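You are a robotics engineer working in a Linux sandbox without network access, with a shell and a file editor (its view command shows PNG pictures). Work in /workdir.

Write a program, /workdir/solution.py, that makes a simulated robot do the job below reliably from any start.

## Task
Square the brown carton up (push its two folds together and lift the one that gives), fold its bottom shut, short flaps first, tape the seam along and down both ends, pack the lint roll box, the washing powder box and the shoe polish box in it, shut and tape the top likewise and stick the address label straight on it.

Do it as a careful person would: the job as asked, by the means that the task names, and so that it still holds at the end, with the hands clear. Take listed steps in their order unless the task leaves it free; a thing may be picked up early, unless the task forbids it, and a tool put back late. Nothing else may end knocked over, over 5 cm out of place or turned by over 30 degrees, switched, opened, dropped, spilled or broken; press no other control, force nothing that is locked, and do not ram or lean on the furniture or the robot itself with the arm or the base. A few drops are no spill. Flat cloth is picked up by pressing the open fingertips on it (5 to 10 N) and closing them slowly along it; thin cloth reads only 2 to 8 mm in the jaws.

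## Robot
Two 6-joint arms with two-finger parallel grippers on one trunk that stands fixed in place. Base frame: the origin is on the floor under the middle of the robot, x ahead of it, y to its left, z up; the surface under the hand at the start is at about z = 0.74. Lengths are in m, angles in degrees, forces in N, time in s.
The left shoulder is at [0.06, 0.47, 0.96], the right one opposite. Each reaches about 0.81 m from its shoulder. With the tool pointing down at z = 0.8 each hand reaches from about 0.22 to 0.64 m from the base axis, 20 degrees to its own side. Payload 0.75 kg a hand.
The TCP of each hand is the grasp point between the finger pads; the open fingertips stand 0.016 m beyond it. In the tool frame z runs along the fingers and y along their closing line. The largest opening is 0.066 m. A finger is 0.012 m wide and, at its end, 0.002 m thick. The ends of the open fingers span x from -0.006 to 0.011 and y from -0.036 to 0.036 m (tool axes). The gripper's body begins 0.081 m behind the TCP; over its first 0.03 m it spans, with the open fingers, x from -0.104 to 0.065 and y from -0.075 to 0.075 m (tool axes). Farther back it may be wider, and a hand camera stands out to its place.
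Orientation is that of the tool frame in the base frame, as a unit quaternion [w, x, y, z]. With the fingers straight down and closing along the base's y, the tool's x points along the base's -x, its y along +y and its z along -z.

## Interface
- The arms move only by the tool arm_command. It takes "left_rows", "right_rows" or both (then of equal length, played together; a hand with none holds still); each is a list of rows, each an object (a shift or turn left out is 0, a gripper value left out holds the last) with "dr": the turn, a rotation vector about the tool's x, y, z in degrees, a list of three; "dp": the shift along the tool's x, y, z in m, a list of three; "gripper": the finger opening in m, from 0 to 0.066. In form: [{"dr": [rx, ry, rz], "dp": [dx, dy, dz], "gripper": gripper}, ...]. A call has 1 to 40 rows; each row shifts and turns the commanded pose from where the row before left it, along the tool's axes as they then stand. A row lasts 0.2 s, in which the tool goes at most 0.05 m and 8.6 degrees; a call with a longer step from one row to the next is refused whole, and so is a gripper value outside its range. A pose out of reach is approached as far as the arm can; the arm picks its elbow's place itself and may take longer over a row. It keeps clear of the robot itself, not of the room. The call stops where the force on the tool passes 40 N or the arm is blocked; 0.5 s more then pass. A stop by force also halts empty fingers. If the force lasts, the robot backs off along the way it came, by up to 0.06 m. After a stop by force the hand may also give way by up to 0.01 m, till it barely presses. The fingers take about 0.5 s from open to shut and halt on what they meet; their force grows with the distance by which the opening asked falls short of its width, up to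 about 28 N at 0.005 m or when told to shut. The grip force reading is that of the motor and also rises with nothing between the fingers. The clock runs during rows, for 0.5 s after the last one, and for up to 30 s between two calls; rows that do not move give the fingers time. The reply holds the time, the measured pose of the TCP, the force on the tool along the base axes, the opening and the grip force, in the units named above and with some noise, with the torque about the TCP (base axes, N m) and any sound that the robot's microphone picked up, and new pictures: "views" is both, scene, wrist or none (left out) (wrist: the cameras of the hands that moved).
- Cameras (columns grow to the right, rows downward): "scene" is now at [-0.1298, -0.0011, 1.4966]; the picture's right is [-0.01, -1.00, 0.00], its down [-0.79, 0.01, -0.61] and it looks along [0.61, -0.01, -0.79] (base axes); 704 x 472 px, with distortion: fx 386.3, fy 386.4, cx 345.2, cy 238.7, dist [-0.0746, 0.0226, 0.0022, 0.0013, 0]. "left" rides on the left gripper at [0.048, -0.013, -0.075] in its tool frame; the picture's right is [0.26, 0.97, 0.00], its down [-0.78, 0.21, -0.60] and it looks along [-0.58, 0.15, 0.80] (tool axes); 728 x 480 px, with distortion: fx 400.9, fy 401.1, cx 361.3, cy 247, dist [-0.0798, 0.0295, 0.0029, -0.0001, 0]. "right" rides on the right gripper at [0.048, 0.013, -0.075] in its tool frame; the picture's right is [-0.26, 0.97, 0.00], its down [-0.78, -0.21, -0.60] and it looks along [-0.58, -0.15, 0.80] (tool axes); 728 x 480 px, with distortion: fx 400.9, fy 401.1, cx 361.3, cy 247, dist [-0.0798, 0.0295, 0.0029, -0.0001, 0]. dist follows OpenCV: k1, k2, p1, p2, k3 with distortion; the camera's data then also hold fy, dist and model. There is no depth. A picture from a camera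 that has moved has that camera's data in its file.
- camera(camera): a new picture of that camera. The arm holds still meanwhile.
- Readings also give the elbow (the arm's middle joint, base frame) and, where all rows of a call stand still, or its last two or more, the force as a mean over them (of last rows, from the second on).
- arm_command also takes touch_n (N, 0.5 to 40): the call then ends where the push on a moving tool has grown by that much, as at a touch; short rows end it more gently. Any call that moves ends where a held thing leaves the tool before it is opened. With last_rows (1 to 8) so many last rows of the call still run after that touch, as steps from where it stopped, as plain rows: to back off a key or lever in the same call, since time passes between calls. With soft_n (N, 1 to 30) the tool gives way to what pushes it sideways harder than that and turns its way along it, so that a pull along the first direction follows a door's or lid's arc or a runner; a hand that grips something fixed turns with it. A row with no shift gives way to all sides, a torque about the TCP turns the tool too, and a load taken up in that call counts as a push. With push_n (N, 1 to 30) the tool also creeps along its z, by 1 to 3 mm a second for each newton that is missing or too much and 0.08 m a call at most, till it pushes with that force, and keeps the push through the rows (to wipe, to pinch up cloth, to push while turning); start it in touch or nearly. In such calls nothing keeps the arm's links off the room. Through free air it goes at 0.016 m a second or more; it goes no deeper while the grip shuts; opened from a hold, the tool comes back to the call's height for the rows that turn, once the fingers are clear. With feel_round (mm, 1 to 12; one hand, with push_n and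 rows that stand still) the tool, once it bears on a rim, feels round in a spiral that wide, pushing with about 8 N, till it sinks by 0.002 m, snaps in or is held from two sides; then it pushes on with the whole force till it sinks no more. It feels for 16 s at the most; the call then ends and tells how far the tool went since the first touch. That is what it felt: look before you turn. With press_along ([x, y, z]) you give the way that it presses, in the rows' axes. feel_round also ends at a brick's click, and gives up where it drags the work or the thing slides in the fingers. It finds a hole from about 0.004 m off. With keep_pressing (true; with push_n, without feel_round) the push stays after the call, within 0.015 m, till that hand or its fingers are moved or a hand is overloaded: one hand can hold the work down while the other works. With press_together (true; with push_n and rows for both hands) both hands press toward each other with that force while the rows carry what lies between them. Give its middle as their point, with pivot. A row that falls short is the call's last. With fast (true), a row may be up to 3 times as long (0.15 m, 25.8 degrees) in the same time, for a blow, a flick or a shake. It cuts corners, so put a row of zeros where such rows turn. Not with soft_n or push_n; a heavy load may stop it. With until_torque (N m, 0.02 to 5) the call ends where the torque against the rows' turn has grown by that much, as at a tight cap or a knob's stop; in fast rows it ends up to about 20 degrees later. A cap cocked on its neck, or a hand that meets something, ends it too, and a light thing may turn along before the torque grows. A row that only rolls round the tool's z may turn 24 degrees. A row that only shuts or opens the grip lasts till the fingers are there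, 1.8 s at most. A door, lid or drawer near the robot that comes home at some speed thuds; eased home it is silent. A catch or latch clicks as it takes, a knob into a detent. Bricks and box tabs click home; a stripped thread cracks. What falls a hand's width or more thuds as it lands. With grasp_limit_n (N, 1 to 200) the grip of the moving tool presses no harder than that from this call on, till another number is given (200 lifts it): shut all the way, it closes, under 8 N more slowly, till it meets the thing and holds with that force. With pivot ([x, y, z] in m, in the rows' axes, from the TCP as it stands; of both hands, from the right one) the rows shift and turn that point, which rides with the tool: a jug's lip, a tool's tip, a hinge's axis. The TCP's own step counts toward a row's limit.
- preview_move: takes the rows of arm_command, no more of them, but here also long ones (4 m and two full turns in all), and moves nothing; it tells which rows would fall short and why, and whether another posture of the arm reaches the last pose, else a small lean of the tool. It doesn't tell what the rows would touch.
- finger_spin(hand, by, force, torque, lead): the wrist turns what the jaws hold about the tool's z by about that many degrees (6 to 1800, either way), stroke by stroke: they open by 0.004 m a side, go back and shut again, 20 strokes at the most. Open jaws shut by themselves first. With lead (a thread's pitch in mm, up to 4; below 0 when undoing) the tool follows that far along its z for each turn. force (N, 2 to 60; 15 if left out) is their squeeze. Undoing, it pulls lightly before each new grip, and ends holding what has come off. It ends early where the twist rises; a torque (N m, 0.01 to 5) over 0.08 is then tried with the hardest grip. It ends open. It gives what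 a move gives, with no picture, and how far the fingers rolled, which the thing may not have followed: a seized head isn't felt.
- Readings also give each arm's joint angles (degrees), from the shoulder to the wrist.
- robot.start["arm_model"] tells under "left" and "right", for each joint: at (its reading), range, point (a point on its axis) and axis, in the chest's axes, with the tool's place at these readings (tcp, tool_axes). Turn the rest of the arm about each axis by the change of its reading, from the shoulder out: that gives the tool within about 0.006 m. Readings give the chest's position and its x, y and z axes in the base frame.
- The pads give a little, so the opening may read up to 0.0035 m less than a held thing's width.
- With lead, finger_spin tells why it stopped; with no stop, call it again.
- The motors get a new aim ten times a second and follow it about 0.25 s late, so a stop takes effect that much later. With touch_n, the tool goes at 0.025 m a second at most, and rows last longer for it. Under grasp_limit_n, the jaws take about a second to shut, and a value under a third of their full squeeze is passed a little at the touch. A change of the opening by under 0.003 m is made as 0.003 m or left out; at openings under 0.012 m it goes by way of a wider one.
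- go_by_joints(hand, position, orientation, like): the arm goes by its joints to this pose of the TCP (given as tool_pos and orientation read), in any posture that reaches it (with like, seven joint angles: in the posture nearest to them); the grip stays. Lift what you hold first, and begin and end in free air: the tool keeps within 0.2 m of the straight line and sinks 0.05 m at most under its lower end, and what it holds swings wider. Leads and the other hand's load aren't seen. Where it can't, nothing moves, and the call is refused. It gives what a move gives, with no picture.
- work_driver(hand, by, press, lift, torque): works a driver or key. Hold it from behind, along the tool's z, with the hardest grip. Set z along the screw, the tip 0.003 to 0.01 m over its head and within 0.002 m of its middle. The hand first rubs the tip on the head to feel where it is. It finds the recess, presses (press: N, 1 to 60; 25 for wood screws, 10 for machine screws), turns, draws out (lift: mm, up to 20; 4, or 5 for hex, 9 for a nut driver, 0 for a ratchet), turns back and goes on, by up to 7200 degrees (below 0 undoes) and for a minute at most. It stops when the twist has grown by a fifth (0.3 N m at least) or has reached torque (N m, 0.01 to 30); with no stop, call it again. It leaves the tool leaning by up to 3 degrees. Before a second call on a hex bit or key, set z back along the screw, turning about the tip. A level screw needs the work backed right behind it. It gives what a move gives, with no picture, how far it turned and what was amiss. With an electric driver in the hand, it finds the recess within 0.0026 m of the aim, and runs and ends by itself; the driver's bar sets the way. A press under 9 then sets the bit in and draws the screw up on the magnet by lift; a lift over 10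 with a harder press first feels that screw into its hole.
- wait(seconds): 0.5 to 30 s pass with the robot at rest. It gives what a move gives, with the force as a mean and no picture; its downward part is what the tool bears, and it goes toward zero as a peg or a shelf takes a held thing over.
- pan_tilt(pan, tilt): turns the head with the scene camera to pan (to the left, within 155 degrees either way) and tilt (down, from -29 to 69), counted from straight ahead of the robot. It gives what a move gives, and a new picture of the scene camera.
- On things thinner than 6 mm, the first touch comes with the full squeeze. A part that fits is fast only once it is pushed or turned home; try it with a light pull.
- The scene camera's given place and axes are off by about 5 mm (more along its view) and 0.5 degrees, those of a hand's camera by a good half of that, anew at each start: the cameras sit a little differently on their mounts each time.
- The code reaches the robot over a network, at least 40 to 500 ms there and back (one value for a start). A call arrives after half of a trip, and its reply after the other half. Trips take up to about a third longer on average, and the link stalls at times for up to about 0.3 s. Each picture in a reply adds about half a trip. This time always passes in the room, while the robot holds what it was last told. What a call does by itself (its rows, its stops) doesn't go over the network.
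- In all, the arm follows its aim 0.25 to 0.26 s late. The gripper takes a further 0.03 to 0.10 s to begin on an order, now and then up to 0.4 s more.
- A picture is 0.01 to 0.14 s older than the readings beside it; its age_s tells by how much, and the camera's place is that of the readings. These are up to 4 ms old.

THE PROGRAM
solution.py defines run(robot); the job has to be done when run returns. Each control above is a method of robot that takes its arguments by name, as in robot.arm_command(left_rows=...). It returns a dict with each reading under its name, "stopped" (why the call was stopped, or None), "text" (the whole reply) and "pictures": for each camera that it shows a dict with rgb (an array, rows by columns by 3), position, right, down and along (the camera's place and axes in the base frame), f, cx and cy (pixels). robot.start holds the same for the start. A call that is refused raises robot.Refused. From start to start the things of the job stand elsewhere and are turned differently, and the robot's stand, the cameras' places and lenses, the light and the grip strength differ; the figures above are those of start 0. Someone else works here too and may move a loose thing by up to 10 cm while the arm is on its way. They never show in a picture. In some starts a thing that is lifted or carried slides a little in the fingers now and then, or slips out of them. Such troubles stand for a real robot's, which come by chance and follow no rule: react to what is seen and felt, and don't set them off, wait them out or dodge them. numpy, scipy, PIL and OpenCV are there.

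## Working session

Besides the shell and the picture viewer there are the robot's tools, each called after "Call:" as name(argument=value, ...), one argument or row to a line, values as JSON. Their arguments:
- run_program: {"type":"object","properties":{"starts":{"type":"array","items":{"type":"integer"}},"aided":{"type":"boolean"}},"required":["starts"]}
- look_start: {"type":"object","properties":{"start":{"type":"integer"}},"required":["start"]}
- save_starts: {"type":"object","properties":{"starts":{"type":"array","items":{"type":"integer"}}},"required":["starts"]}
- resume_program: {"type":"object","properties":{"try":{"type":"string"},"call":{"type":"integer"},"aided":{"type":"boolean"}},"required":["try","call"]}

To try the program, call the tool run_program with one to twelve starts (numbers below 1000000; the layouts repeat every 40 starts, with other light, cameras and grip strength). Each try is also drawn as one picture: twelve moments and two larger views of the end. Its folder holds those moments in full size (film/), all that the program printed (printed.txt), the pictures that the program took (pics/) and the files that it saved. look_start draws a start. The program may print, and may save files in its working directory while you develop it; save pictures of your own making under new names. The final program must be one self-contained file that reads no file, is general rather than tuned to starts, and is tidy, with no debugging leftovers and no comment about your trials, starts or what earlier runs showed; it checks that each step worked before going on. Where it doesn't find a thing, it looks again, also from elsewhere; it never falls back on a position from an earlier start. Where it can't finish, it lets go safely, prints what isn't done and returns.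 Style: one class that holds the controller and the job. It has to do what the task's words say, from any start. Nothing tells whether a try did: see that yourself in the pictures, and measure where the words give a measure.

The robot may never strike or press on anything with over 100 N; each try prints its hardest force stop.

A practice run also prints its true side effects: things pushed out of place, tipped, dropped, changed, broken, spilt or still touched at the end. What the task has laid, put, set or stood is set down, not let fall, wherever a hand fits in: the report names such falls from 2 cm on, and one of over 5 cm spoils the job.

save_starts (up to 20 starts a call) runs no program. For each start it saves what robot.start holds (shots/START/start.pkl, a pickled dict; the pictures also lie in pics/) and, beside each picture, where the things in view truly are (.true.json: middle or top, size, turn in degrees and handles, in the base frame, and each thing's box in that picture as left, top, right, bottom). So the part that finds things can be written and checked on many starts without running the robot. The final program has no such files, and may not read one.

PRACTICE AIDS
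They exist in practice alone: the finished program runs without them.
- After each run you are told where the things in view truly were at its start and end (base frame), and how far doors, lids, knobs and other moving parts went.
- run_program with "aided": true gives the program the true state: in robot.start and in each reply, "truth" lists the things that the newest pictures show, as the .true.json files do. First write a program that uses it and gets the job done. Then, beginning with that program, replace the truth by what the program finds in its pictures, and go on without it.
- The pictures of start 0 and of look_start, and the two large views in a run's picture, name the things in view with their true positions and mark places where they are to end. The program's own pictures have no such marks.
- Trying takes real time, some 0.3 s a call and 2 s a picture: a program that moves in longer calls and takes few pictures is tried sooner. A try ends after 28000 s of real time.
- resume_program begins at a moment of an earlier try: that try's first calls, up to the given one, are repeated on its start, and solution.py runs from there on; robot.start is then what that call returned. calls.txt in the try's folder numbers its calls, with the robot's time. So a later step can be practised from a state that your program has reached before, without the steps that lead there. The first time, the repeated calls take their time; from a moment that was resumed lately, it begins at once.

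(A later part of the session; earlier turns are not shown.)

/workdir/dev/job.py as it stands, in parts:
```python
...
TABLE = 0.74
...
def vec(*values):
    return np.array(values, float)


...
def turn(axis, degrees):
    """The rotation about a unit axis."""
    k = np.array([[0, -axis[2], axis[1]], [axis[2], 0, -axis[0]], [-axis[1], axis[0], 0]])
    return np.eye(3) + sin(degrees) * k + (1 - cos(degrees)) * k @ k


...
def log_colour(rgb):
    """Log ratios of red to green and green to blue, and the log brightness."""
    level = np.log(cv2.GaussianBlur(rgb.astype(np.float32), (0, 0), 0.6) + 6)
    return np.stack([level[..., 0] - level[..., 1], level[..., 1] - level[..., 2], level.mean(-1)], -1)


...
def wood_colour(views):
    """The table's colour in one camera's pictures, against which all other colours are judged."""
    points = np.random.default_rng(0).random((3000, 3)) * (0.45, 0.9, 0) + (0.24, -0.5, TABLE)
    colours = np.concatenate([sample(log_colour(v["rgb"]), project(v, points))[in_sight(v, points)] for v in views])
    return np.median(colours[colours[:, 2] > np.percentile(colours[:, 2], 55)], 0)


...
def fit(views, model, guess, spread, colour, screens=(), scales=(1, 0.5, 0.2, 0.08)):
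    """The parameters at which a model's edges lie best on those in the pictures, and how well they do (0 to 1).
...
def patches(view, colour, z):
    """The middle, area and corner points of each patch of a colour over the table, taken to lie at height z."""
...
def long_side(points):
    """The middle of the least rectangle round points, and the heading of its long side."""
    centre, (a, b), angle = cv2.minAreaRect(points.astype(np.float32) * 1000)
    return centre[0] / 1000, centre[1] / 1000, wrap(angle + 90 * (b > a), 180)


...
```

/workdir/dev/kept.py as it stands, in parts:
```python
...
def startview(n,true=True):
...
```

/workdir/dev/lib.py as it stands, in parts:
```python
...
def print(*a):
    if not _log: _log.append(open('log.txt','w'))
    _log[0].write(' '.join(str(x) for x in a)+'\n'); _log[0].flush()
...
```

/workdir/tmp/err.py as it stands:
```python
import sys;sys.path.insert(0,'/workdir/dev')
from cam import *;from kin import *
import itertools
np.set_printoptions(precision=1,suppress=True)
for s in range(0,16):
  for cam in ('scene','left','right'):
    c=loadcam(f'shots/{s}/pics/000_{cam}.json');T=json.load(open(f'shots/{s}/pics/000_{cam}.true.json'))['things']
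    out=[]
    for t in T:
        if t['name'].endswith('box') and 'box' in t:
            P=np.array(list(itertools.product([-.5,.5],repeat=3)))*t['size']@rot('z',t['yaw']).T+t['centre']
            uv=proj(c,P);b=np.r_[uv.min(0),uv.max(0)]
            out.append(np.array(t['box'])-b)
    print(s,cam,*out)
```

```bash
cd /workdir; cat src/b_see.py src/c_things.py
```

```text
def log_colour(rgb):
    """Log ratios of red to green and green to blue, and the log brightness."""
    level = np.log(cv2.GaussianBlur(rgb.astype(np.float32), (0, 0), 0.6) + 6)
    return np.stack([level[..., 0] - level[..., 1], level[..., 1] - level[..., 2], level.mean(-1)], -1)


def sample(image, pixels):
    flat = np.asarray(pixels, np.float32).reshape(len(pixels), -1, 2)
    values = cv2.remap(image, flat[..., 0], flat[..., 1], cv2.INTER_LINEAR, borderMode=cv2.BORDER_REPLICATE)
    return values.reshape(pixels.shape[:-1] + image.shape[2:])


def in_sight(view, points, faces=()):
    """Which points lie in the picture with neither an arm nor one of the faces before them."""
    pixels, rays = project(view, points), points - view["place"]
    seen = (pixels > 3).all(1) & (pixels < np.array(view["rgb"].shape[1::-1]) - 4).all(1)
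    length = np.linalg.norm(rays, axis=1)
    rays = rays / length[:, None]
    spheres = np.concatenate(view["arms"])
    spheres = spheres[np.linalg.norm(spheres[:, :3] - view["place"], axis=1) > spheres[:, 3] + 0.012]
    centres = spheres[:, :3] - view["place"]
    along = rays @ centres.T
    seen &= ~(((centres**2).sum(1) - along**2 < spheres[:, 3]**2) & (along > 0) & (along < length[:, None])).any(1)
    for face in faces:
        normal = np.cross(face[1] - face[0], face[2] - face[1])
        reach = ((face[0] - view["place"]) @ normal) / (rays @ normal + 1e-15)
        hits = view["place"] + rays * reach[:, None]
        inward = np.cross(normal, np.roll(face, -1, 0) - face)
        seen &= ~((hits @ inward.T > (inward * face).sum(1)).all(1) & (reach > 0) & (reach < length - 0.004))
    return seen


def wood_colour(views):
    """The table's colour in one camera's pictures, against which all other colours are judged."""
    points = np.random.default_rng(0).random((3000, 3)) * (0.45, 0.9, 0) + (0.24, -0.5, TABLE)
    colours = np.concatenate([sample(log_colour(v["rgb"]), project(v, points))[in_sight(v, points)] for v in views])
    return np.median(colours[colours[:, 2] > np.percentile(colours[:, 2], 55)], 0)


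def likeness(view, colour):
    """How much each pixel has a colour, from 0 to 1."""
    a, b, light = np.moveaxis(view["colour"], -1, 0)
    ramps = {"card": lambda: ((a + b - 0.06) / 0.08, (0.35 - a + b) / 0.1),
             "green": lambda: ((-a - 0.14) / 0.12, (b + 0.2) / 0.1),
             "blue": lambda: ((-a - b - 0.5) / 0.15, (-b - 0.25) / 0.1),
             "red": lambda: ((a - 0.2) / 0.15, (a - b - 0.25) / 0.15),
             "orange": lambda: ((b - 0.2) / 0.12, (a - 0.1) / 0.1),
             "gun": lambda: ((a - 0.17) / 0.1, (a + b - 0.3) / 0.15),
             "white": lambda: ((-a - b - 0.12) / 0.1, (light + 0.6) / 0.25, (a + 0.3) / 0.1, (b + 0.42) / 0.1),
             "dark": lambda: ((-light - 0.5) / 0.25, (-a - b - 0.15) / 0.12)}[colour]()
    return np.clip(np.min(ramps, 0), 0, 1).astype(np.float32)


def outline(view, faces):
    mask = np.zeros(view["rgb"].shape[:2], np.uint8)
    for face in faces:
        ring = np.linspace(face, np.roll(face, -1, 0), 3, endpoint=False, axis=1).reshape(-1, 3)
        cv2.fillPoly(mask, [np.round(project(view, ring) * 16).astype(np.int32)], 1, shift=4)
    return mask.astype(np.float32)


def rims(faces):
    return np.concatenate([np.stack([face, np.roll(face, -1, 0)], 1) for face in faces])


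def fit(views, model, guess, spread, colour, screens=(), scales=(1, 0.5, 0.2, 0.08)):
    """The parameters at which a model's edges lie best on those in the pictures, and how well they do (0 to 1).

    The model gives the faces and the edges of the thing; screens are faces that may hide it."""
    guess, spread, random = np.array(guess, float), np.array(spread, float), np.random.default_rng(0)
    best, maps, quality = guess, [likeness(view, colour) for view in views], 0.0
    counts = np.ceil(np.linalg.norm(np.diff(model(guess)[1], axis=1)[:, 0], axis=1) / 0.008).astype(int)
    edge = np.repeat(np.arange(len(counts)), counts)
    share = np.concatenate([(np.arange(n) + 0.5) / n for n in counts])[:, None]

    def points(edges):
        return edges[edge, 0] * (1 - share) + edges[edge, 1] * share

    for scale in scales:
        faces, edges = model(best)
        here, moved = points(edges), [points(model(best + 0.01 * s)[1]) for s in np.diag(spread)]
        profiles, slopes, offsets = [], [], np.arange(-40, 40.1, 0.5)
        for view, like in zip(views, maps):
            pixels = project(view, here)
            tangent = project(view, here + 0.01 * (edges[edge, 1] - edges[edge, 0])) - pixels
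            tangent /= np.linalg.norm(tangent, axis=1, keepdims=True) + 1e-9
            seen = in_sight(view, here, list(faces) + list(screens))
            if not seen.any():
                continue
            pixels, tangent = pixels[seen], tangent[seen]
            normal = tangent[:, ::-1] * (1, -1)
            line = pixels[:, None] + offsets[:, None] * normal[:, None]
            shade = sum(sample(view["colour"], line + k * tangent[:, None]) for k in (-1.2, 0, 1.2)) * vec(0.6, 0.6, 0.33)
            jump = np.linalg.norm(np.roll(shade, -2, 1) - np.roll(shade, 2, 1), axis=2)
            mask, has = outline(view, faces), sample(like, line)
            side = sample(mask, pixels + 3 * normal) - sample(mask, pixels - 3 * normal)
            border = sum(np.roll(has, -k, 1) - np.roll(has, k, 1) for k in (1, 2, 4, 6)) / 4
            profiles.append(0.6 * jump / (jump + 0.15) + 0.6 * side[:, None] * border)
            slopes.append(np.stack([((project(view, m[seen]) - pixels) * normal).sum(1) * 100 for m in moved], 1))
        if not profiles:
            return best, 0.0
        profiles, slopes = np.concatenate(profiles).astype(np.float32), np.concatenate(slopes)
        profiles -= np.median(profiles[:, 50:-50], axis=1, keepdims=True)
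        profiles[:, :8] = profiles[:, -8:] = 0
        blur = np.clip(0.25 * scale * np.median(np.linalg.norm(slopes, axis=1)), 0.4, 4)
        smooth = cv2.GaussianBlur(profiles, (0, 1), 2 * blur)

        def scores(changes):
            where = np.clip(80 + 2 * changes @ slopes.T, 0, 159.9)
            low, rows = where.astype(int), np.arange(len(slopes))
            value = smooth[rows, low] + (smooth[rows, low + 1] - smooth[rows, low]) * (where - low)
            return value.mean(1) - 0.001 * (((best - guess) / spread + changes)**2).sum(1)

        change = np.zeros(len(guess))
        for reach in (1, 0.5):
            tries = np.r_[[change], change + random.uniform(-1, 1, (700, len(guess))) * scale * reach]
            change = tries[scores(tries).argmax()]
        for reach, axis in itertools.product((1, 0.3, 0.1), np.eye(len(guess))):
            tries = change + np.linspace(-1, 1, 21)[:, None] * axis * scale * reach
            change = tries[scores(tries).argmax()]
        best, quality = best + change * spread, scores(change[None])[0] * min(1, len(slopes) / (0.25 * len(edge)))
    return best, quality


def patches(view, colour, z):
    """The middle, area and corner points of each patch of a colour over the table, taken to lie at height z."""
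    grid = np.stack(np.meshgrid(np.arange(0.12, 0.78, 0.002), np.arange(-0.66, 0.46, 0.002), [z], indexing="ij"), -1)[:, :, 0]
    pixels = project(view, grid)
    inside = (pixels > 0).all(-1) & (pixels < view["rgb"].shape[1::-1]).all(-1)
    mask = ((sample(likeness(view, colour), pixels) > 0.5) & inside).astype(np.uint8)
    mask = cv2.morphologyEx(cv2.morphologyEx(mask, cv2.MORPH_CLOSE, np.ones((5, 5))), cv2.MORPH_OPEN, np.ones((4, 4)))
    count, labels = cv2.connectedComponents(mask)
    found = [grid[labels == k][:, :2] for k in range(1, count)]
    return sorted(((p.mean(0), len(p) * 4e-6, p) for p in found), key=lambda patch: -patch[1])


def long_side(points):
    """The middle of the least rectangle round points, and the heading of its long side."""
    centre, (a, b), angle = cv2.minAreaRect(points.astype(np.float32) * 1000)
    return centre[0] / 1000, centre[1] / 1000, wrap(angle + 90 * (b > a), 180)


def quad(centre, u, v):
    return np.array([centre - u - v, centre + u - v, centre + u + v, centre - u + v])


def cuboid(centre, axes, half):
    h = axes.T * np.array(half)[:, None]
    return [quad(centre + s * h[k], h[k - 1], h[k - 2]) for k in range(3) for s in (-1, 1)]


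def disc(centre, axes, radius, count=16):
    return centre + radius * np.array([heading(a) for a in np.arange(count) * 360 / count]) @ axes.T


# The things: sizes in m. The gun's axes are x toward its nose, y to the side that trails, z toward its hub.
GOODS = {"lint roll box": ("green", vec(0.105, 0.047, 0.047)), "washing powder box": ("blue", vec(0.085, 0.052, 0.04)),
         "shoe polish box": ("red", vec(0.08, 0.045, 0.036))}
LONG, SHORT, WALL, FLAP = 0.1135, 0.0785, 0.051, 0.075
LABEL, LABEL_HEIGHT = vec(0.114, 0.076), 0.075
ROLL, ROLLER, HANDLE = vec(0.0325, 0.01, 0.001), vec(0.141, -0.051, 0.001), vec(-0.091, -0.017, 0.002)


def box_model(size):
    def model(p):
        faces = cuboid(vec(p[0], p[1], TABLE + size[2] / 2), turn(Z, p[2]), size / 2)
        return faces, rims(faces)
    return model


def flat_model(p):
    """The flat carton from above: p is its middle and the heading toward its left fold."""
    along, across, centre = heading(p[2]), heading(p[2] - 90), vec(p[0], p[1], TABLE + 0.011)
    faces = [quad(centre + along * s + across * t, along * length, across * width)
             for s, length in ((0.111, 0.075), (-0.075, 0.111)) for t, width in ((-0.088, 0.037), (0, 0.051), (0.088, 0.037))]
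    return faces, rims(faces)


def label_model(p):
    """The label on its feeder: p is its middle and the heading from its free end to its other."""
    face = quad(vec(p[0], p[1], TABLE + LABEL_HEIGHT), heading(p[2]) * LABEL[0] / 2, heading(p[2] + 90) * LABEL[1] / 2)
    return [face], rims([face])


def gun_shape(origin, axes):
    top, bottom = disc(ROLL + 0.0235 * Z, np.eye(3), 0.053), disc(ROLL - 0.0235 * Z, np.eye(3), 0.053)
    handle = cuboid(HANDLE, np.eye(3), (0.063, 0.0105, 0.013))
    tape = [np.array([a - 0.0235 * Z, b - 0.0235 * Z, b + 0.0235 * Z, a + 0.0235 * Z])
            for a, b in ((vec(0.076, 0.04, 0.001), vec(0.124, -0.059, 0.001)),
                         (vec(0.124, -0.059, 0.001), ROLLER + vec(0.008, -0.012, 0)))]
    faces = [top, bottom] + handle + tape + [np.array([top[i - 1], top[i], bottom[i], bottom[i - 1]]) for i in range(16)]
    edges = np.r_[rims([top, bottom, disc(ROLL + 0.0235 * Z, np.eye(3), 0.037)] + handle),
                  [face[pair] for face in tape for pair in ([0, 1], [2, 3])]]
    return [origin + face @ axes.T for face in faces], origin + edges @ axes.T


def gun_model(p):
    return gun_shape(vec(p[0], p[1], TABLE + 0.029), turn(Z, p[2]))


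def carton_faces(centre, along, across, up, upper, lower):
    """The walls and flaps. Flap angles go by side: ahead along, back along, ahead across, back across."""
    faces = []
    for k, (out, edge, hinge) in enumerate(((along * LONG, across * SHORT, WALL - 0.003),
                                            (-along * LONG, across * SHORT, WALL - 0.003),
                                            (across * SHORT, along * LONG, WALL), (-across * SHORT, along * LONG, WALL))):
        inward = unit(np.cross(up, edge))
        inward *= -np.sign(inward @ out)
        faces.append(quad(centre + out, edge, up * hinge))
        for way, angle in ((up, upper[k]), (-up, lower[k])):
            flap = (way * cos(angle) + inward * sin(angle)) * (FLAP + 0.003 * sin(angle)**2) / 2
            faces.append(quad(centre + out + way * hinge + flap, edge * (0.96 if k < 2 else 0.995), flap))
    return faces
```

```bash
cd /workdir; cat src/d_ctrl.py src/e_look.py
```

```text
class Packer:
    """The controller of the two arms, and the job."""

    def __init__(self, robot):
        self.robot, self.reading, self.heard = robot, robot.start, []
        self.error = {camera: np.zeros(12) for camera in HANDS + ("scene",)}
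        self.opening = {hand: OPEN for hand in HANDS}
        self.held = {hand: np.zeros((0, 4)) for hand in HANDS}
        self.payload = {hand: (0.0, NONE) for hand in HANDS}
        self.aim, self.aim_joints, self.sent, self.trim, self.drag = {}, {}, {}, {}, {}
        self.obstacles = {"platform": block((-0.14, 0, 0.79), 0, (0.6, 1.3, 0.086)),
                          "leaflets": block((0.96, 0, 0.85), 0, (0.4, 2, 0.3)),
                          "other work": block((0.6, 0.7, 0.78), 0, (0.56, 0.6, 0.1)),
                          "head": block((-0.25, 0, 1.3), 0, (0.3, 0.16, 0.9))}
        self.wood, self.things, self.carton = {}, {}, None
        for hand in HANDS:
            self.adopt(hand)

    # Readings

    def call(self, control, **arguments):
        reply = getattr(self.robot, control)(**arguments)
        if "left_tool_pos" in reply:
            self.reading = reply
        self.heard += [line for line in reply["text"].split("\n") if line.startswith("heard")]
        return reply

    def read_pose(self, hand):
        w, x, y, z = self.reading[hand + "_orientation"]
        return np.array(self.reading[hand + "_tool_pos"]), Rotation.from_quat([x, y, z, w]).as_matrix()

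    def joints(self, hand):
        """The true joint angles; the finer reading of the tool's pose sharpens them."""
        q = np.delete(self.reading[hand + "_joint angles"], 2)
        (place, axes), model = self.read_pose(hand), forward(hand, q)
        q = q + self.joint_change(hand, q, place - model[0], to_vector(axes @ model[1].T))
        return q + self.error[hand][:6]

    def joint_change(self, hand, q, shift, twist):
        scale = vec(1, 1, 1, 0.2, 0.2, 0.2)
        slopes = jacobian(hand, q) * scale[:, None]
        return np.linalg.solve(slopes.T @ slopes + 4e-4 * np.eye(6), slopes.T @ (np.r_[np.degrees(shift), twist] * scale))

    def pose(self, hand):
        return at(*forward(hand, self.joints(hand))[:2], NONE)

    def point(self, hand, tool_point=TIP):
        place, axes, _ = self.pose(hand)
        return place + axes @ tool_point

    def width(self, hand):
        return self.reading[hand + "_width"]

    def adopt(self, hand):
        """Takes the hand's present pose as its aim, as the robot does after a stop."""
        self.aim_joints[hand], self.aim[hand], self.sent[hand] = self.joints(hand), self.pose(hand), self.read_pose(hand)
        self.trim[hand], self.drag[hand] = np.zeros(6), np.zeros(6)

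    def shoot(self, camera, head=None):
        """A picture with its camera's pose as read; head is the pan and tilt for the scene camera."""
        if head is None or np.abs(np.subtract(self.reading["head pan, tilt"], head)).max() < 1:
            picture = self.call("camera", camera=camera)["pictures"][camera]
        else:
            picture = self.call("pan_tilt", pan=float(head[0]), tilt=float(head[1]))["pictures"][camera]
        shot = {key: picture[key] for key in ("f", "fy", "cx", "cy", "dist")}
        shot.update(camera=camera, rgb=np.ascontiguousarray(picture["rgb"], np.uint8), place=np.array(picture["position"]),
                    axes=frame(np.array(picture["along"]), x=np.array(picture["right"])),
                    arms=[self.spheres(hand, self.joints(hand)) for hand in HANDS])
        if camera in HANDS:
            shot["q"] = self.joints(camera) - self.error[camera][:6]
        return shot

    # Room for the arms

    def spheres(self, hand, q, opening=None):
        """The hand, what it holds, the forearm and the upper arm (last twelve rows)."""
        tcp, axes, elbow, wrist = forward(hand, q)
        tool = np.r_[hand_spheres(self.opening[hand] if opening is None else opening), self.held[hand]]
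        return np.r_[placed(tool, (tcp, axes)), rod(wrist, elbow, 0.042, 7), rod(elbow, shoulder(hand), 0.045, 5)]

    def room(self, hand, path, opening=None, ignore=(), extra=(), fingers=True, partner=True):
        """The least distance from anything at each posture of a path."""
        boxes = [box for name, box in self.obstacles.items() if not name.startswith(tuple(ignore))] + list(extra)
        others = rod(shoulder(hand), shoulder(hand) - 0.12 * Z, 0.08, 3)
        if partner:
            others = np.r_[others, self.spheres(OTHER[hand], self.aim_joints[OTHER[hand]])]
        gaps = []
        for q in path:
            body = self.spheres(hand, q, opening)[0 if fingers else 10:]
            gap = min(gap_between(body[:-8], others), gap_between(body[:-13], body[-4:]),
                      (body[:, 2] - body[:, 3]).min() - TABLE, *(gap_to(body[:-2], box) for box in boxes))
            gaps.append(min(gap, gap_between(body, others[3:])) if partner else gap)
        return np.array(gaps)

    def trace(self, hand, waypoints, start=None):
        """Joint paths along waypoints that keep within the joints' ranges, for each bend of the wrist."""
        dense = [waypoints[0]]
        for a, b in zip(waypoints, waypoints[1:]):
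            count = steps(a, b, 0.03, 12)
            dense += [between(a, b, (i + 1) / count) for i in range(count)]
        paths = []
        for q in inverse(hand, dense[0]) if start is None else [start]:
            path = []
            for waypoint in dense:
                last, q = q, nearest(hand, waypoint, q)
                if q is None or margin(q - self.error[hand][:6]) < 2 or np.abs(q - last).max() > 50:
                    break
                path.append(q)
            else:
                paths.append(np.array(path))
        return paths

    def ease(self, hand, path):
        """How well a joint path keeps from the joints' ends, a straight wrist and a stretched elbow; 1 at best."""
        return min(1, min(map(margin, path)) / 15, np.abs(path[:, 4]).min() / 25, (path[:, 2].min() - 20) / 25)

    def route(self, hand, goal):
        """Postures that lead through free air to the goal."""
        start, random = self.aim_joints[hand], np.random.default_rng(0)
        ends = self.room(hand, [start, goal]) - 0.004

        def free(a, b):
            path = np.linspace(a, b, int(np.abs(b - a).max() / 4) + 2)
            need = np.minimum(ends[0] + 0.001 * np.abs(path - start).max(1), ends[1] + 0.001 * np.abs(path - goal).max(1))
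            return all(self.room(hand, [path[i]])[0] >= min(need[i], 0.03) for i in random.permutation(len(path)))

        if free(start, goal):
            return [goal]
        trees = [[start]], [[goal]]
        for attempt in range(3000):
            near, far = trees[attempt % 2], trees[1 - attempt % 2]
            branch = near[random.integers(len(near)) if attempt > 150 else 0]
            via = branch[-1] + random.random() * (far[0][0] - branch[-1]) * (attempt % 3 > 0)
            via = via + random.normal(size=6) * vec(15, 15, 15, 25, 20, 25) * min(2, 0.4 + attempt / 100)
            if margin(via) < 8 or via[2] < 20 or not free(branch[-1], via):
                continue
            near.append(branch + [via])
            for other in sorted(far, key=lambda b: np.abs(b[-1] - via).sum())[:2] + far[:1]:
                if free(via, other[-1]):
                    way = near[-1] + other[::-1]
                    return (way[::-1] if attempt % 2 else way)[1:]
        raise Failed(f"the {hand} arm finds no free way")

    # Motion

    def command(self, hand, q, load):
        """The pose to ask for, so that the soft joints come to q and the tool exerts the load."""
        self.drag[hand] = np.clip(self.drag[hand] + (q - self.aim_joints[hand]) / 0.5, -1, 1)
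        self.aim_joints[hand] = q
        weight, centre = self.payload[hand]
        load = load + np.r_[weight * Z, np.cross(forward(hand, q)[1] @ centre, weight * Z)]
        ask = (q - self.error[hand][:6] + SAG * own_weight(hand, q) + FRICTION * self.drag[hand] + self.trim[hand]
               + jacobian(hand, q).T @ load / STIFFNESS)
        return forward(hand, np.clip(ask, LIMITS[:, 0] + 0.3, LIMITS[:, 1] - 0.3))[:2]

    def play(self, poses, grip, **options):
        """Sends the hands through lists of commanded poses; false if the robot stopped short."""
        rows = {hand: [] for hand in poses}
        for goals in zip(*poses.values()):
            legs = {hand: (at(*self.sent[hand], NONE), at(*goal, NONE)) for hand, goal in zip(poses, goals)}
            count = max(steps(a, b, 0.048, 8.3) for a, b in legs.values())
            for (hand, (a, b)), i in itertools.product(legs.items(), range(count)):
                (place, axes), self.sent[hand] = self.sent[hand], between(a, b, (i + 1) / count)[:2]
                rows[hand].append({"dp": (axes.T @ (self.sent[hand][0] - place)).tolist(),
                                   "dr": to_vector(axes.T @ self.sent[hand][1]).tolist(),
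                                   **({"gripper": float(grip[hand])} if hand in grip else {})})
        self.opening.update(grip)
        for first in range(0, len(rows[next(iter(rows))]), 40):
            reply = self.call("arm_command", **{hand + "_rows": rows[hand][first:first + 40] for hand in rows}, **options)
            if reply["stopped"] or "out of reach" in reply["text"]:
                for hand in rows:
                    self.adopt(hand)
                return False
        return True

    def move(self, paths, step=0.02, angle=6, grip=None, hold=0, **options):
        """Moves the hands together along equally long lists of waypoints, by so much a row."""
        aims = {hand: [(self.aim[hand], self.aim_joints[hand])] for hand in paths}
        for goals in zip(*paths.values()):
            legs = {hand: (aims[hand][-1][0], goal) for hand, goal in zip(paths, goals)}
            count = max(max(steps(a, b, step, angle), int(np.linalg.norm(b[2][:3] - a[2][:3]) / 3)) for a, b in legs.values())
            for (hand, (a, b)), i in itertools.product(legs.items(), range(count)):
                waypoint = between(a, b, (i + 1) / count)
                q = nearest(hand, waypoint, aims[hand][-1][1])
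                if q is None or margin(q - self.error[hand][:6]) < -1:
                    raise Failed(f"the {hand} arm can't follow its path")
                aims[hand].append((waypoint, q))
        poses = {}
        for hand, path in aims.items():
            poses[hand] = [self.command(hand, q, waypoint[2]) for waypoint, q in path[1:]]
            poses[hand] += poses[hand][-1:] * hold
            self.aim[hand] = path[-1][0]
        return self.play(poses, grip or {}, **options)

    def go(self, hand, *waypoints, grip=None, **options):
        return self.move({hand: waypoints}, grip=None if grip is None else {hand: grip}, **options)

    def shift(self, hand, by, **options):
        return self.go(hand, shifted(self.aim[hand], by), **options)

    def set_grip(self, hand, opening, force=200):
        return self.go(hand, self.aim[hand], grip=opening, hold=3 if force == 200 else 6, grasp_limit_n=force)

    def settle(self, *hands, within=0.002, but=(), rounds=4):
        """Trims the command till the fingertips are at their aim, except along the given directions."""
        for _ in range(rounds):
            astray = {}
            for hand in hands:
                place, axes, _ = self.pose(hand)
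                miss, twist = self.aim[hand][0] - place, to_vector(self.aim[hand][1] @ axes.T)
                for direction in but:
                    miss, twist = miss - direction * (direction @ miss), NONE
                if np.linalg.norm(miss) > within or np.linalg.norm(twist) > 600 * within:
                    self.trim[hand] = np.clip(self.trim[hand] + 0.8 * self.joint_change(
                        hand, self.aim_joints[hand], miss, twist), -4, 4)
                    astray[hand] = [self.aim[hand]]
            if not astray or not self.move(astray, hold=1):
                return

    def jump(self, hand, q):
        """Goes to a posture nearby by the joints, which also ties the rows' commanded pose down anew."""
        self.trim[hand] = np.zeros(6)
        place, axes = self.sent[hand] = self.command(hand, q, np.zeros(6))
        self.aim[hand] = at(*forward(hand, q)[:2], NONE)
        x, y, z, w = Rotation.from_matrix(axes).as_quat().tolist()
        try:
            stopped = self.call("go_by_joints", hand=hand, position=place.tolist(), orientation=[w, x, y, z],
                                like=np.insert(q - self.error[hand][:6], 2, 0).tolist())["stopped"]
        except self.robot.Refused:
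            stopped = True
        if stopped:
            self.adopt(hand)
        return not stopped

    def travel(self, hand, goal, grip=None):
        """Takes the arm through free air to a posture."""
        if grip is not None and grip != self.opening[hand]:
            self.set_grip(hand, grip)
        for _ in range(3):
            for via in self.route(hand, goal):
                start = self.aim_joints[hand]
                path = np.linspace(start, via, int(np.abs(via - start).max() / 6) + 2)[1:]
                if np.abs(np.r_[start[4], path[:, 4]]).min() < 15:
                    arrived = all(self.jump(hand, q) for q in path[::-1][::10][::-1])
                else:
                    arrived = self.play({hand: [self.command(hand, q, np.zeros(6)) for q in path]}, {})
                if not arrived:
                    break
            else:
                if self.jump(hand, goal) and np.abs(self.joints(hand) - goal).max() < 12:
                    return
            self.adopt(hand)
        raise Failed(f"the {hand} arm is held up on its way")

    def approach(self, hand, waypoints, grip=None):
        """Travels to the first waypoint, in the posture in which the arm can best follow them all."""
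        paths = self.trace(hand, waypoints)
        if not paths:
            raise Failed(f"the {hand} arm can't reach its work")
        best = max(paths, key=lambda path: self.ease(hand, path) - np.abs(path[0] - self.aim_joints[hand]).sum() / 1500)
        self.travel(hand, best[0], grip)

    def rest(self, *hands):
        for hand in hands:
            if np.abs(self.aim_joints[hand] - REST).max() > 1:
                self.travel(hand, REST)

    def calibrate(self):
        """Finds the offsets of the joints and camera mounts from pictures taken in many postures."""
        self.obstacles["unseen"] = block((0.5, 0, 0.78), 0, (0.7, 1.4, 0.1))
        self.rest(*HANDS)
        shots = [self.shoot("scene", head) for head in ((15, 50), (-15, 50), (0, 55))]
        for hand in HANDS:
            for q in SURVEY:
                self.travel(hand, q)
                shots.append(self.shoot(hand))
            self.rest(hand)
        self.error, counts = adjust_bundle(shots)
        if counts[:2].min() < 100 or counts[2] < 20:
            raise Failed("the cameras could not be calibrated")
        for hand in HANDS:
            self.aim_joints[hand] = self.aim_joints[hand] + self.error[hand][:6]
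            self.aim[hand] = at(*forward(hand, self.aim_joints[hand])[:2], NONE)
        return [corrected(shot, self.error[shot["camera"]]) for shot in shots]

    # Looking

    def look(self, camera="scene", head=(0, 55)):
        view = corrected(self.shoot(camera, head if camera == "scene" else None), self.error[camera])
        view["colour"] = log_colour(view["rgb"]) - self.wood[camera]
        return view

    def find_flat(self, view):
        for centre, area, points in patches(view, "card", TABLE + 0.01)[:1]:
            if area > 0.04:
                grid = [(centre[0] + dx, centre[1] + dy, yaw) for dx, dy in ((0, 0), (-0.03, 0)) for yaw in (70, 90, 110)]
                x, y, yaw = long_side(points)
                fits = [fit([view], flat_model, guess, (0.03, 0.03, 12), "card") for guess in [(x, y, yaw % 180)] + grid]
                place, quality = max(fits, key=lambda found: found[1])
                if quality > 0.2:
                    return place
        return None

    def find_box(self, view, name):
        """A box on the table: its middle and the heading of its long side."""
        (colour, size), fits = GOODS[name], []
        for centre, area, _ in patches(view, colour, TABLE + size[2] / 2):
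            near_gun = "gun" in self.things and gap_to(np.array([[*centre, TABLE + 0.03, 0]]), self.gun_block()) < 0.004
            if 0.0015 < area < 0.014 and not near_gun:
                rough = [fit([view], box_model(size), (*centre, yaw), (0.012, 0.012, 18), colour, scales=(1, 0.4))
                         for yaw in range(0, 180, 30)]
                fits.append(fit([view], box_model(size), max(rough, key=lambda found: found[1])[0], (0.005, 0.005, 8), colour))
        place, quality = max(fits, key=lambda found: found[1], default=(None, 0))
        return place if quality > 0.2 else None

    def find_label(self, view):
        fits = []
        for _, area, points in patches(view, "white", TABLE + LABEL_HEIGHT):
            if 0.003 < area < 0.013:
                x, y, yaw = long_side(points)
                fits += [fit([view], label_model, (x, y, guess), (0.015, 0.015, 15), "white") for guess in (yaw, -25, 0, 25)]
        place, quality = max(fits, key=lambda found: found[1], default=(None, 0))
        return place if quality > 0.35 else None

    def find_gun(self, view):
        fits = []
        for _, area, points in patches(view, "orange", TABLE + 0.04)[:2]:
            for centre, _, _ in patches(view, "red", TABLE + 0.053):
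                if area > 0.002 and np.linalg.norm(points - centre, axis=1).min() < 0.05:
                    fits += [fit([view], gun_model, (*(centre - (turn(Z, yaw) @ ROLL)[:2]), yaw), (0.01, 0.01, 10), "gun",
                                 scales=(1, 0.4)) for yaw in range(-45, 61, 15)]
        if not fits:
            return None
        place, quality = fit([view], gun_model, max(fits, key=lambda found: found[1])[0], (0.005, 0.005, 4), "gun")
        return place if quality > 0.2 else None

    def gun_block(self):
        x, y, yaw = self.things["gun"]
        return block(vec(x, y, TABLE + 0.029) + turn(Z, yaw) @ vec(-0.045, -0.008, 0), yaw, (0.22, 0.06, 0.058))
```

```bash
cd /workdir; cat dev/har.py dev/kept.py dev/t40.py dev/build.sh; cat solution.py
```

```text
import sys,pickle,re,glob,traceback,os,time
sys.path.insert(0,'/workdir/dev')
import job
from job import *
np.set_printoptions(precision=3,suppress=True,linewidth=220)
_f=[]
def log(*a):
    if not _f: _f.append(open('log.txt','w'))
    _f[0].write(' '.join(str(x) for x in a)+'\n'); _f[0].flush()
job.log=log; job.print=log
class Dev(Packer):
    verbose=0; n=0
    def __init__(s,robot,resume=None):
        s.truth={}; s.lags=[]; s.marks={}; s.kept=[]
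        super().__init__(robot)
        if resume:
            s.marks=pickle.load(open(f'/workdir/runs/{resume[0]}/marks.pkl','rb')); st=pickle.loads(s.marks[resume[1]]); s.__dict__.update(st); s.marks={k:v for k,v in s.marks.items() if k<=resume[1]}
            if 'left_tool_pos' in robot.start: assert np.abs(np.subtract(robot.start['right_tool_pos'],s.reading['right_tool_pos'])).max()<.003,'resume mismatch'
    def mark(s,name=''):
        st={k:v for k,v in s.__dict__.items() if k not in ('robot','marks','verbose','lags','kept')}; st['reading']={k:v for k,v in s.reading.items() if k!='pictures'}
        s.marks[s.n]=pickle.dumps(st); pickle.dump(s.marks,open('marks.pkl','wb')); log(f'== mark {s.n} {name} t={s.reading["time"]:.0f}')
    def call(s,control,**a):
        try: r=super().call(control,**a)
        except s.robot.Refused as e: log('REFUSED',control,e); raise
        s.n+=1
        if r.get('pictures'):
            for t in r.get('truth') or []: s.truth[t['name'].replace('brown carton ','')]=t
        x=[l for l in r['text'].split('\n') if l and not re.match(r'(time|left_|right_|chest|head pan|(left|right) joints allow|stops so|picture)',l)]
        x=[l[:150] for l in x if control in ('arm_command','wait') or r['stopped']]
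        if control=='arm_command':
            for h in HANDS:
                if h+'_rows' in a: s.lags.append((h,s.aim_joints[h],s.aim_joints[h]-s.joints(h),s.drag[h],s.trim[h],s.aim[h][2]))
        if x or (s.verbose and control=='arm_command'): log(f'#{s.n}',*[s.brief(h) for h in HANDS if h+'_rows' in a],*x)
        return r
    def brief(s,h):
        return f"{h[0]} {s.point(h)} e{((s.aim[h][0]-s.pose(h)[0])*1000).round().astype(int)} F{np.round(s.reading[h+'_force']).astype(int)} w{s.width(h):.3f} q{s.joints(h).round().astype(int)}"
    def shoot(s,camera,head=None):
        v=super().shoot(camera,head); s.kept.append((s.n,{**v,'rgb':cv2.imencode('.png',v['rgb'])[1]},dict(s.truth),dict(s.error),pickle.dumps((s.carton,s.things,s.wood)))); return v
    def say(s,*names):
        o=[]
        for n,t in s.truth.items():
            if 'now' in t and (n=='left wall' or 'flap' in n and abs(t['now'])>2.5): o.append(''.join(w[0] if i!=1 or w=='wall' else w[0].upper() for i,w in enumerate(n.replace('back','Kback').split()[:2]))+f"={t['now']:.0f}")
            elif n in ('brown carton',)+names: o.append(f"{n.split()[-1]}:{t.get('centre',t.get('top'))} y{t['yaw']:.0f} t{t.get('tilt')}")
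        log(f'#{s.n} T',' '.join(sorted(o)))
    def peek(s,*names,head=None):
        s.shoot('scene',head); s.say(*names)
def go(robot,f,resume=None):
    d=Dev(robot,resume)
    try: f(d)
    except BaseException: log(''.join(traceback.format_exc().splitlines(True)[-7:]))
    pickle.dump(d.kept,open('kept.pkl','wb')); pickle.dump(d.lags,open('lags.pkl','wb'))
import sys,pickle; sys.path.insert(0,'/workdir/dev')
from job import *
import job
np.set_printoptions(precision=3,suppress=True,linewidth=200)
def load(run):
    K=pickle.load(open(f'/workdir/runs/{run}/kept.pkl','rb'))
    return [(n,{**v,'rgb':cv2.imdecode(v['rgb'],1)},t,e,pickle.loads(s)) for n,v,t,e,s in K]
def topview(v,z,c=(.45,0),ext=(.3,.55),res=.001):
    P=np.stack(np.meshgrid(c[0]-np.arange(-ext[0],ext[0],res),c[1]-np.arange(-ext[1],ext[1],res),[z],indexing='ij'),-1)[:,:,0]
    u=project(v,P).astype(np.float32); return cv2.remap(v['rgb'],u[...,0],u[...,1],cv2.INTER_CUBIC)
import json
from err import pnp
def startview(n,true=True):
    s=pickle.load(open(f'/workdir/shots/{n}/start.pkl','rb')); p=s['pictures']['scene']; T=json.load(open(f'/workdir/shots/{n}/pics/000_scene.true.json'))['things']
    v={**p,'camera':'scene','place':np.array(p['position']),'axes':frame(np.array(p['along']),x=np.array(p['right']))}
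    if true:
        r=pnp({k:x for k,x in p.items() if k!='rgb'},[t for t in T if t['name'].endswith(('box','label','block'))],704,472)
        if r: v['axes']=from_vector(r[0][:3])@v['axes']; v['place']=v['place']+r[0][3:]/1000
    class R: start=s
    k=Packer(R); v['arms']=[k.spheres(h,k.joints(h)) for h in HANDS]
    return v,{t['name']:t for t in T}
def draw(v,edges,col=(0,255,255),crop=True,zoom=2,faces=(),pad=25):
    u=project(v,edges); H,W=v['rgb'].shape[:2]
    x0,y0=np.maximum(u.min((0,1))-pad,0).astype(int); x1,y1=np.minimum(u.max((0,1))+pad,(W,H)).astype(int)
    im=cv2.resize(v['rgb'][y0:y1,x0:x1],None,fx=zoom,fy=zoom,interpolation=cv2.INTER_CUBIC)
    P=np.concatenate([np.linspace(a,b,int(np.linalg.norm(a-b)/.005)+1) for a,b in edges]); P=P[in_sight(v,P,faces)]
    for p in (project(v,P)-(x0,y0)+.5)*zoom-.5: cv2.circle(im,tuple(np.round(p).astype(int).tolist()),1 if zoom>2.5 else 0,col,-1)
    return im
def sheet(ims,cols,f='/workdir/tmp/m.png',h=None):
    if h: ims=[cv2.resize(i,None,fx=min(h/i.shape[0],1.5*h/i.shape[1]),fy=min(h/i.shape[0],1.5*h/i.shape[1]),interpolation=cv2.INTER_AREA) for i in ims]
    H=max(i.shape[0] for i in ims); W=max(i.shape[1] for i in ims); o=np.zeros((H*-(-len(ims)//cols),W*cols,3),np.uint8)
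    for k,i in enumerate(ims): o[k//cols*H:k//cols*H+i.shape[0],k%cols*W:k%cols*W+i.shape[1]]=i
    cv2.imwrite(f,o[...,::-1])
from kept import *
import time
bad=[]; E={}
t0=time.time()
for n in range(40):
    v,T=startview(n); v['colour']=log_colour(v['rgb'])-wood_colour([v])
    class R: start=pickle.load(open(f'/workdir/shots/{n}/start.pkl','rb'))
    k=Packer(R)
    def chk(name,p,true,model,per=360):
        F,Ed=model(true); vis=in_sight(v,np.concatenate([f for f in F])).mean()
        e=None if p is None else vec((p[0]-true[0])*1000,(p[1]-true[1])*1000,wrap(p[2]-true[2],per))
        if e is None or np.abs(e).max()>6:
            print(n,name,e,'vis %.1f'%vis,end='; ')
            if vis>.7: bad.append(draw(v,model(true if p is None else p)[1],zoom=3))
        else: E.setdefault(name,[]).append(e)
    t=T['brown carton inside']; c=vec(*t['top'][:2],0)+turn(Z,t['yaw'])@vec(.075,.045,0); chk('flat',k.find_flat(v),(c[0],c[1],t['yaw']+180),flat_model)
    if 'red tape gun' in T:
        t=T['red tape gun']; p=k.find_gun(v); chk('gun',p,(*t['centre'][:2],t['yaw']),gun_model)
        if p is not None: k.things['gun']=p
    for b in GOODS:
        t=T[b]; chk(b[:4],k.find_box(v,b),(*t['centre'][:2],t['yaw']+90),box_model(GOODS[b][1]),180)
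    t=T['address label']; chk('label',k.find_label(v),(*t['centre'][:2],t['yaw']+90),label_model)
print(time.time()-t0)
for k,e in E.items(): print(k,len(e),np.mean(e,0),np.std(e,0))
if bad: sheet(bad[:18],6,h=190)
#!/bin/bash
cd /workdir; cat src/[a-z]_*.py > dev/job.py
import sys; sys.path.insert(0,'/workdir/dev')
from har import *
def f(d):
    t=time.process_time(); d.calibrate(); log(d.error,time.process_time()-t); d.mark('cal')
    rng=np.random.default_rng(0)
    for h in HANDS:
        q0=vec(40,15,100,0,65,20); d.travel(h,q0)
        for i in range(24):
            q=q0+rng.uniform(-1,1,6)*vec(8,6,8,25,20,25); d.go(h,at(*forward(h,q)[:2],NONE),step=.01,angle=4)
        d.rest(h)
def run(robot): go(robot,f)
```

View /workdir/tmp/m.png

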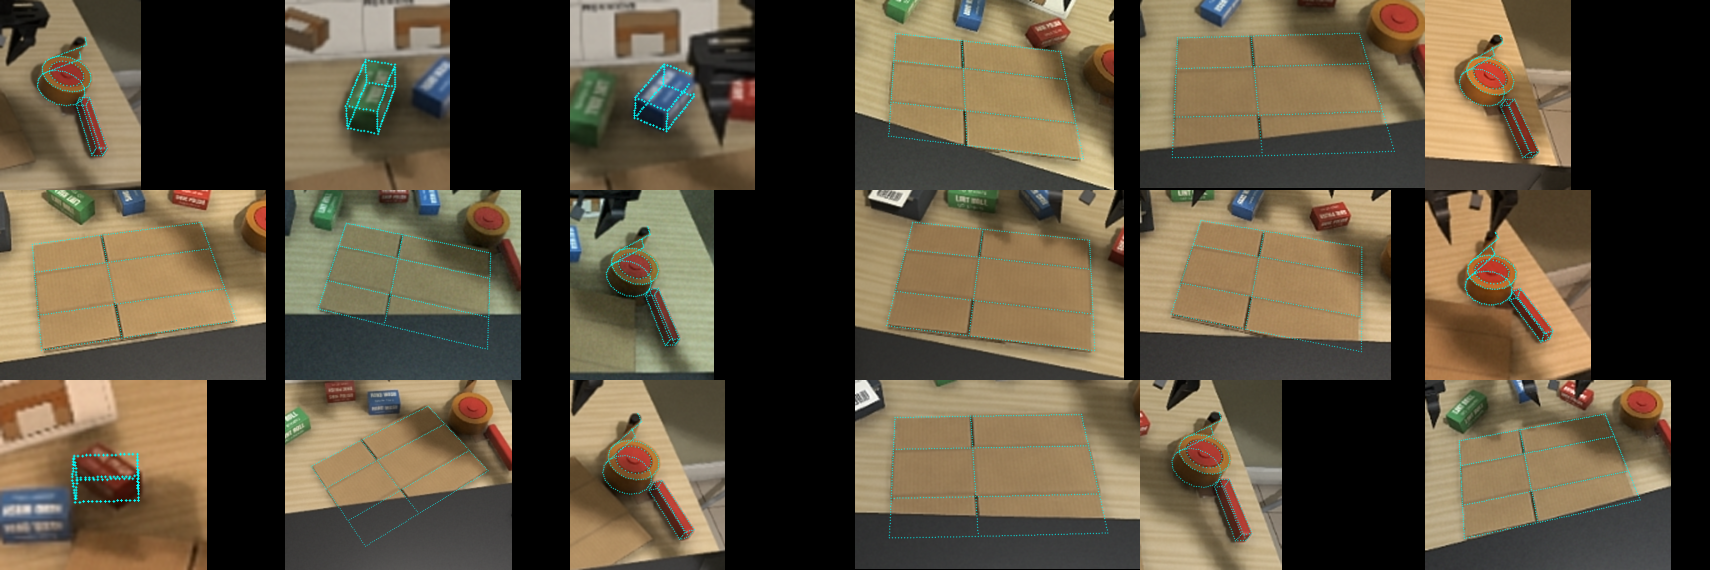

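```bash
cd /workdir; cat > tmp/q.py <<'E'
import sys; sys.path.insert(0,'/workdir/dev')
from kept import *
for n in range(0,40,3):
    v,T=startview(n); v['colour']=log_colour(v['rgb'])-wood_colour([v])
    t=T['brown carton inside']; c=vec(*t['top'][:2],0)+turn(Z,t['yaw'])@vec(.075,.045,0); tr=vec(c[0],c[1],t['yaw']+180)
    P=patches(v,'card',TABLE+.01)
    p,q=fit([v],flat_model,tr,(.01,.01,4),'card')
    print(n,[round(x[1],3) for x in P[:3]],(p-tr)*(1000,1000,1),round(q,2), (np.array(long_side(P[0][2]))-tr))
E
python3 tmp/q.py; ls runs | tail -5; ls shots/0 shots/0/pics
```

```text
0 [0.109, 0.017, 0.015] [-0.5965  1.941   0.3353] 0.23 [   0.0091   -0.0568 -178.4518]
3 [0.094, 0.019, 0.016] [-1.2304  0.8379  0.1402] 0.21 [   0.0279   -0.02   -183.887 ]
6 [0.093, 0.022, 0.022] [1.0073 1.6452 1.19  ] 0.3 [ 0.001   0.004  -0.1027]
9 [0.072, 0.041, 0.005] [ 0.0235 -1.5038  1.1777] 0.22 [0.006  0.0025 2.7174]
12 [0.128, 0.004, 0.001] [1.3089 0.5682 1.0372] 0.25 [   0.0451   -0.1672 -167.7533]
15 [0.096, 0.033, 0.017] [-1.3427  2.5146  0.2846] 0.28 [   0.0117   -0.0082 -178.4725]
18 [0.111, 0.014, 0.003] [3.4535 0.0281 1.4071] 0.22 [   0.0651   -0.1397 -164.3233]
21 [0.106, 0.027, 0.003] [ 2.7936 -3.348   2.1973] 0.19 [   0.034    -0.1138 -169.2756]
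24 [0.122, 0.006, 0.004] [-2.4319 -0.7264 -0.3522] 0.24 [   0.0318   -0.1087 -174.3754]
27 [0.105, 0.032, 0.016] [ 0.206  -1.393   0.3386] 0.28 [   0.0588   -0.0097 -188.3609]
30 [0.124, 0.003, 0.001] [ 2.461  -0.7275  0.3198] 0.26 [   0.0544   -0.0777 -175.2943]
33 [0.118, 0.006, 0.003] [ 2.9347 -2.8288  2.194 ] 0.21 [   0.0881   -0.0851 -182.3634]
36 [0.094, 0.015, 0.003] [-1.4899  1.7516 -0.1414] 0.29 [   0.0011    0.0031 -179.2655]
39 [0.086, 0.028, 0.019] [0.4355 1.6297 0.6882] 0.17 [   0.0723   -0.0382 -179.    ]
071_start0
071_start18
071_start8
072_start0
072_start8
shots/0:
pics
start.pkl

shots/0/pics:
000_left.json
000_left.png
000_left.true.json
000_right.json
000_right.png
000_right.true.json
000_scene.json
000_scene.png
000_scene.true.json
```

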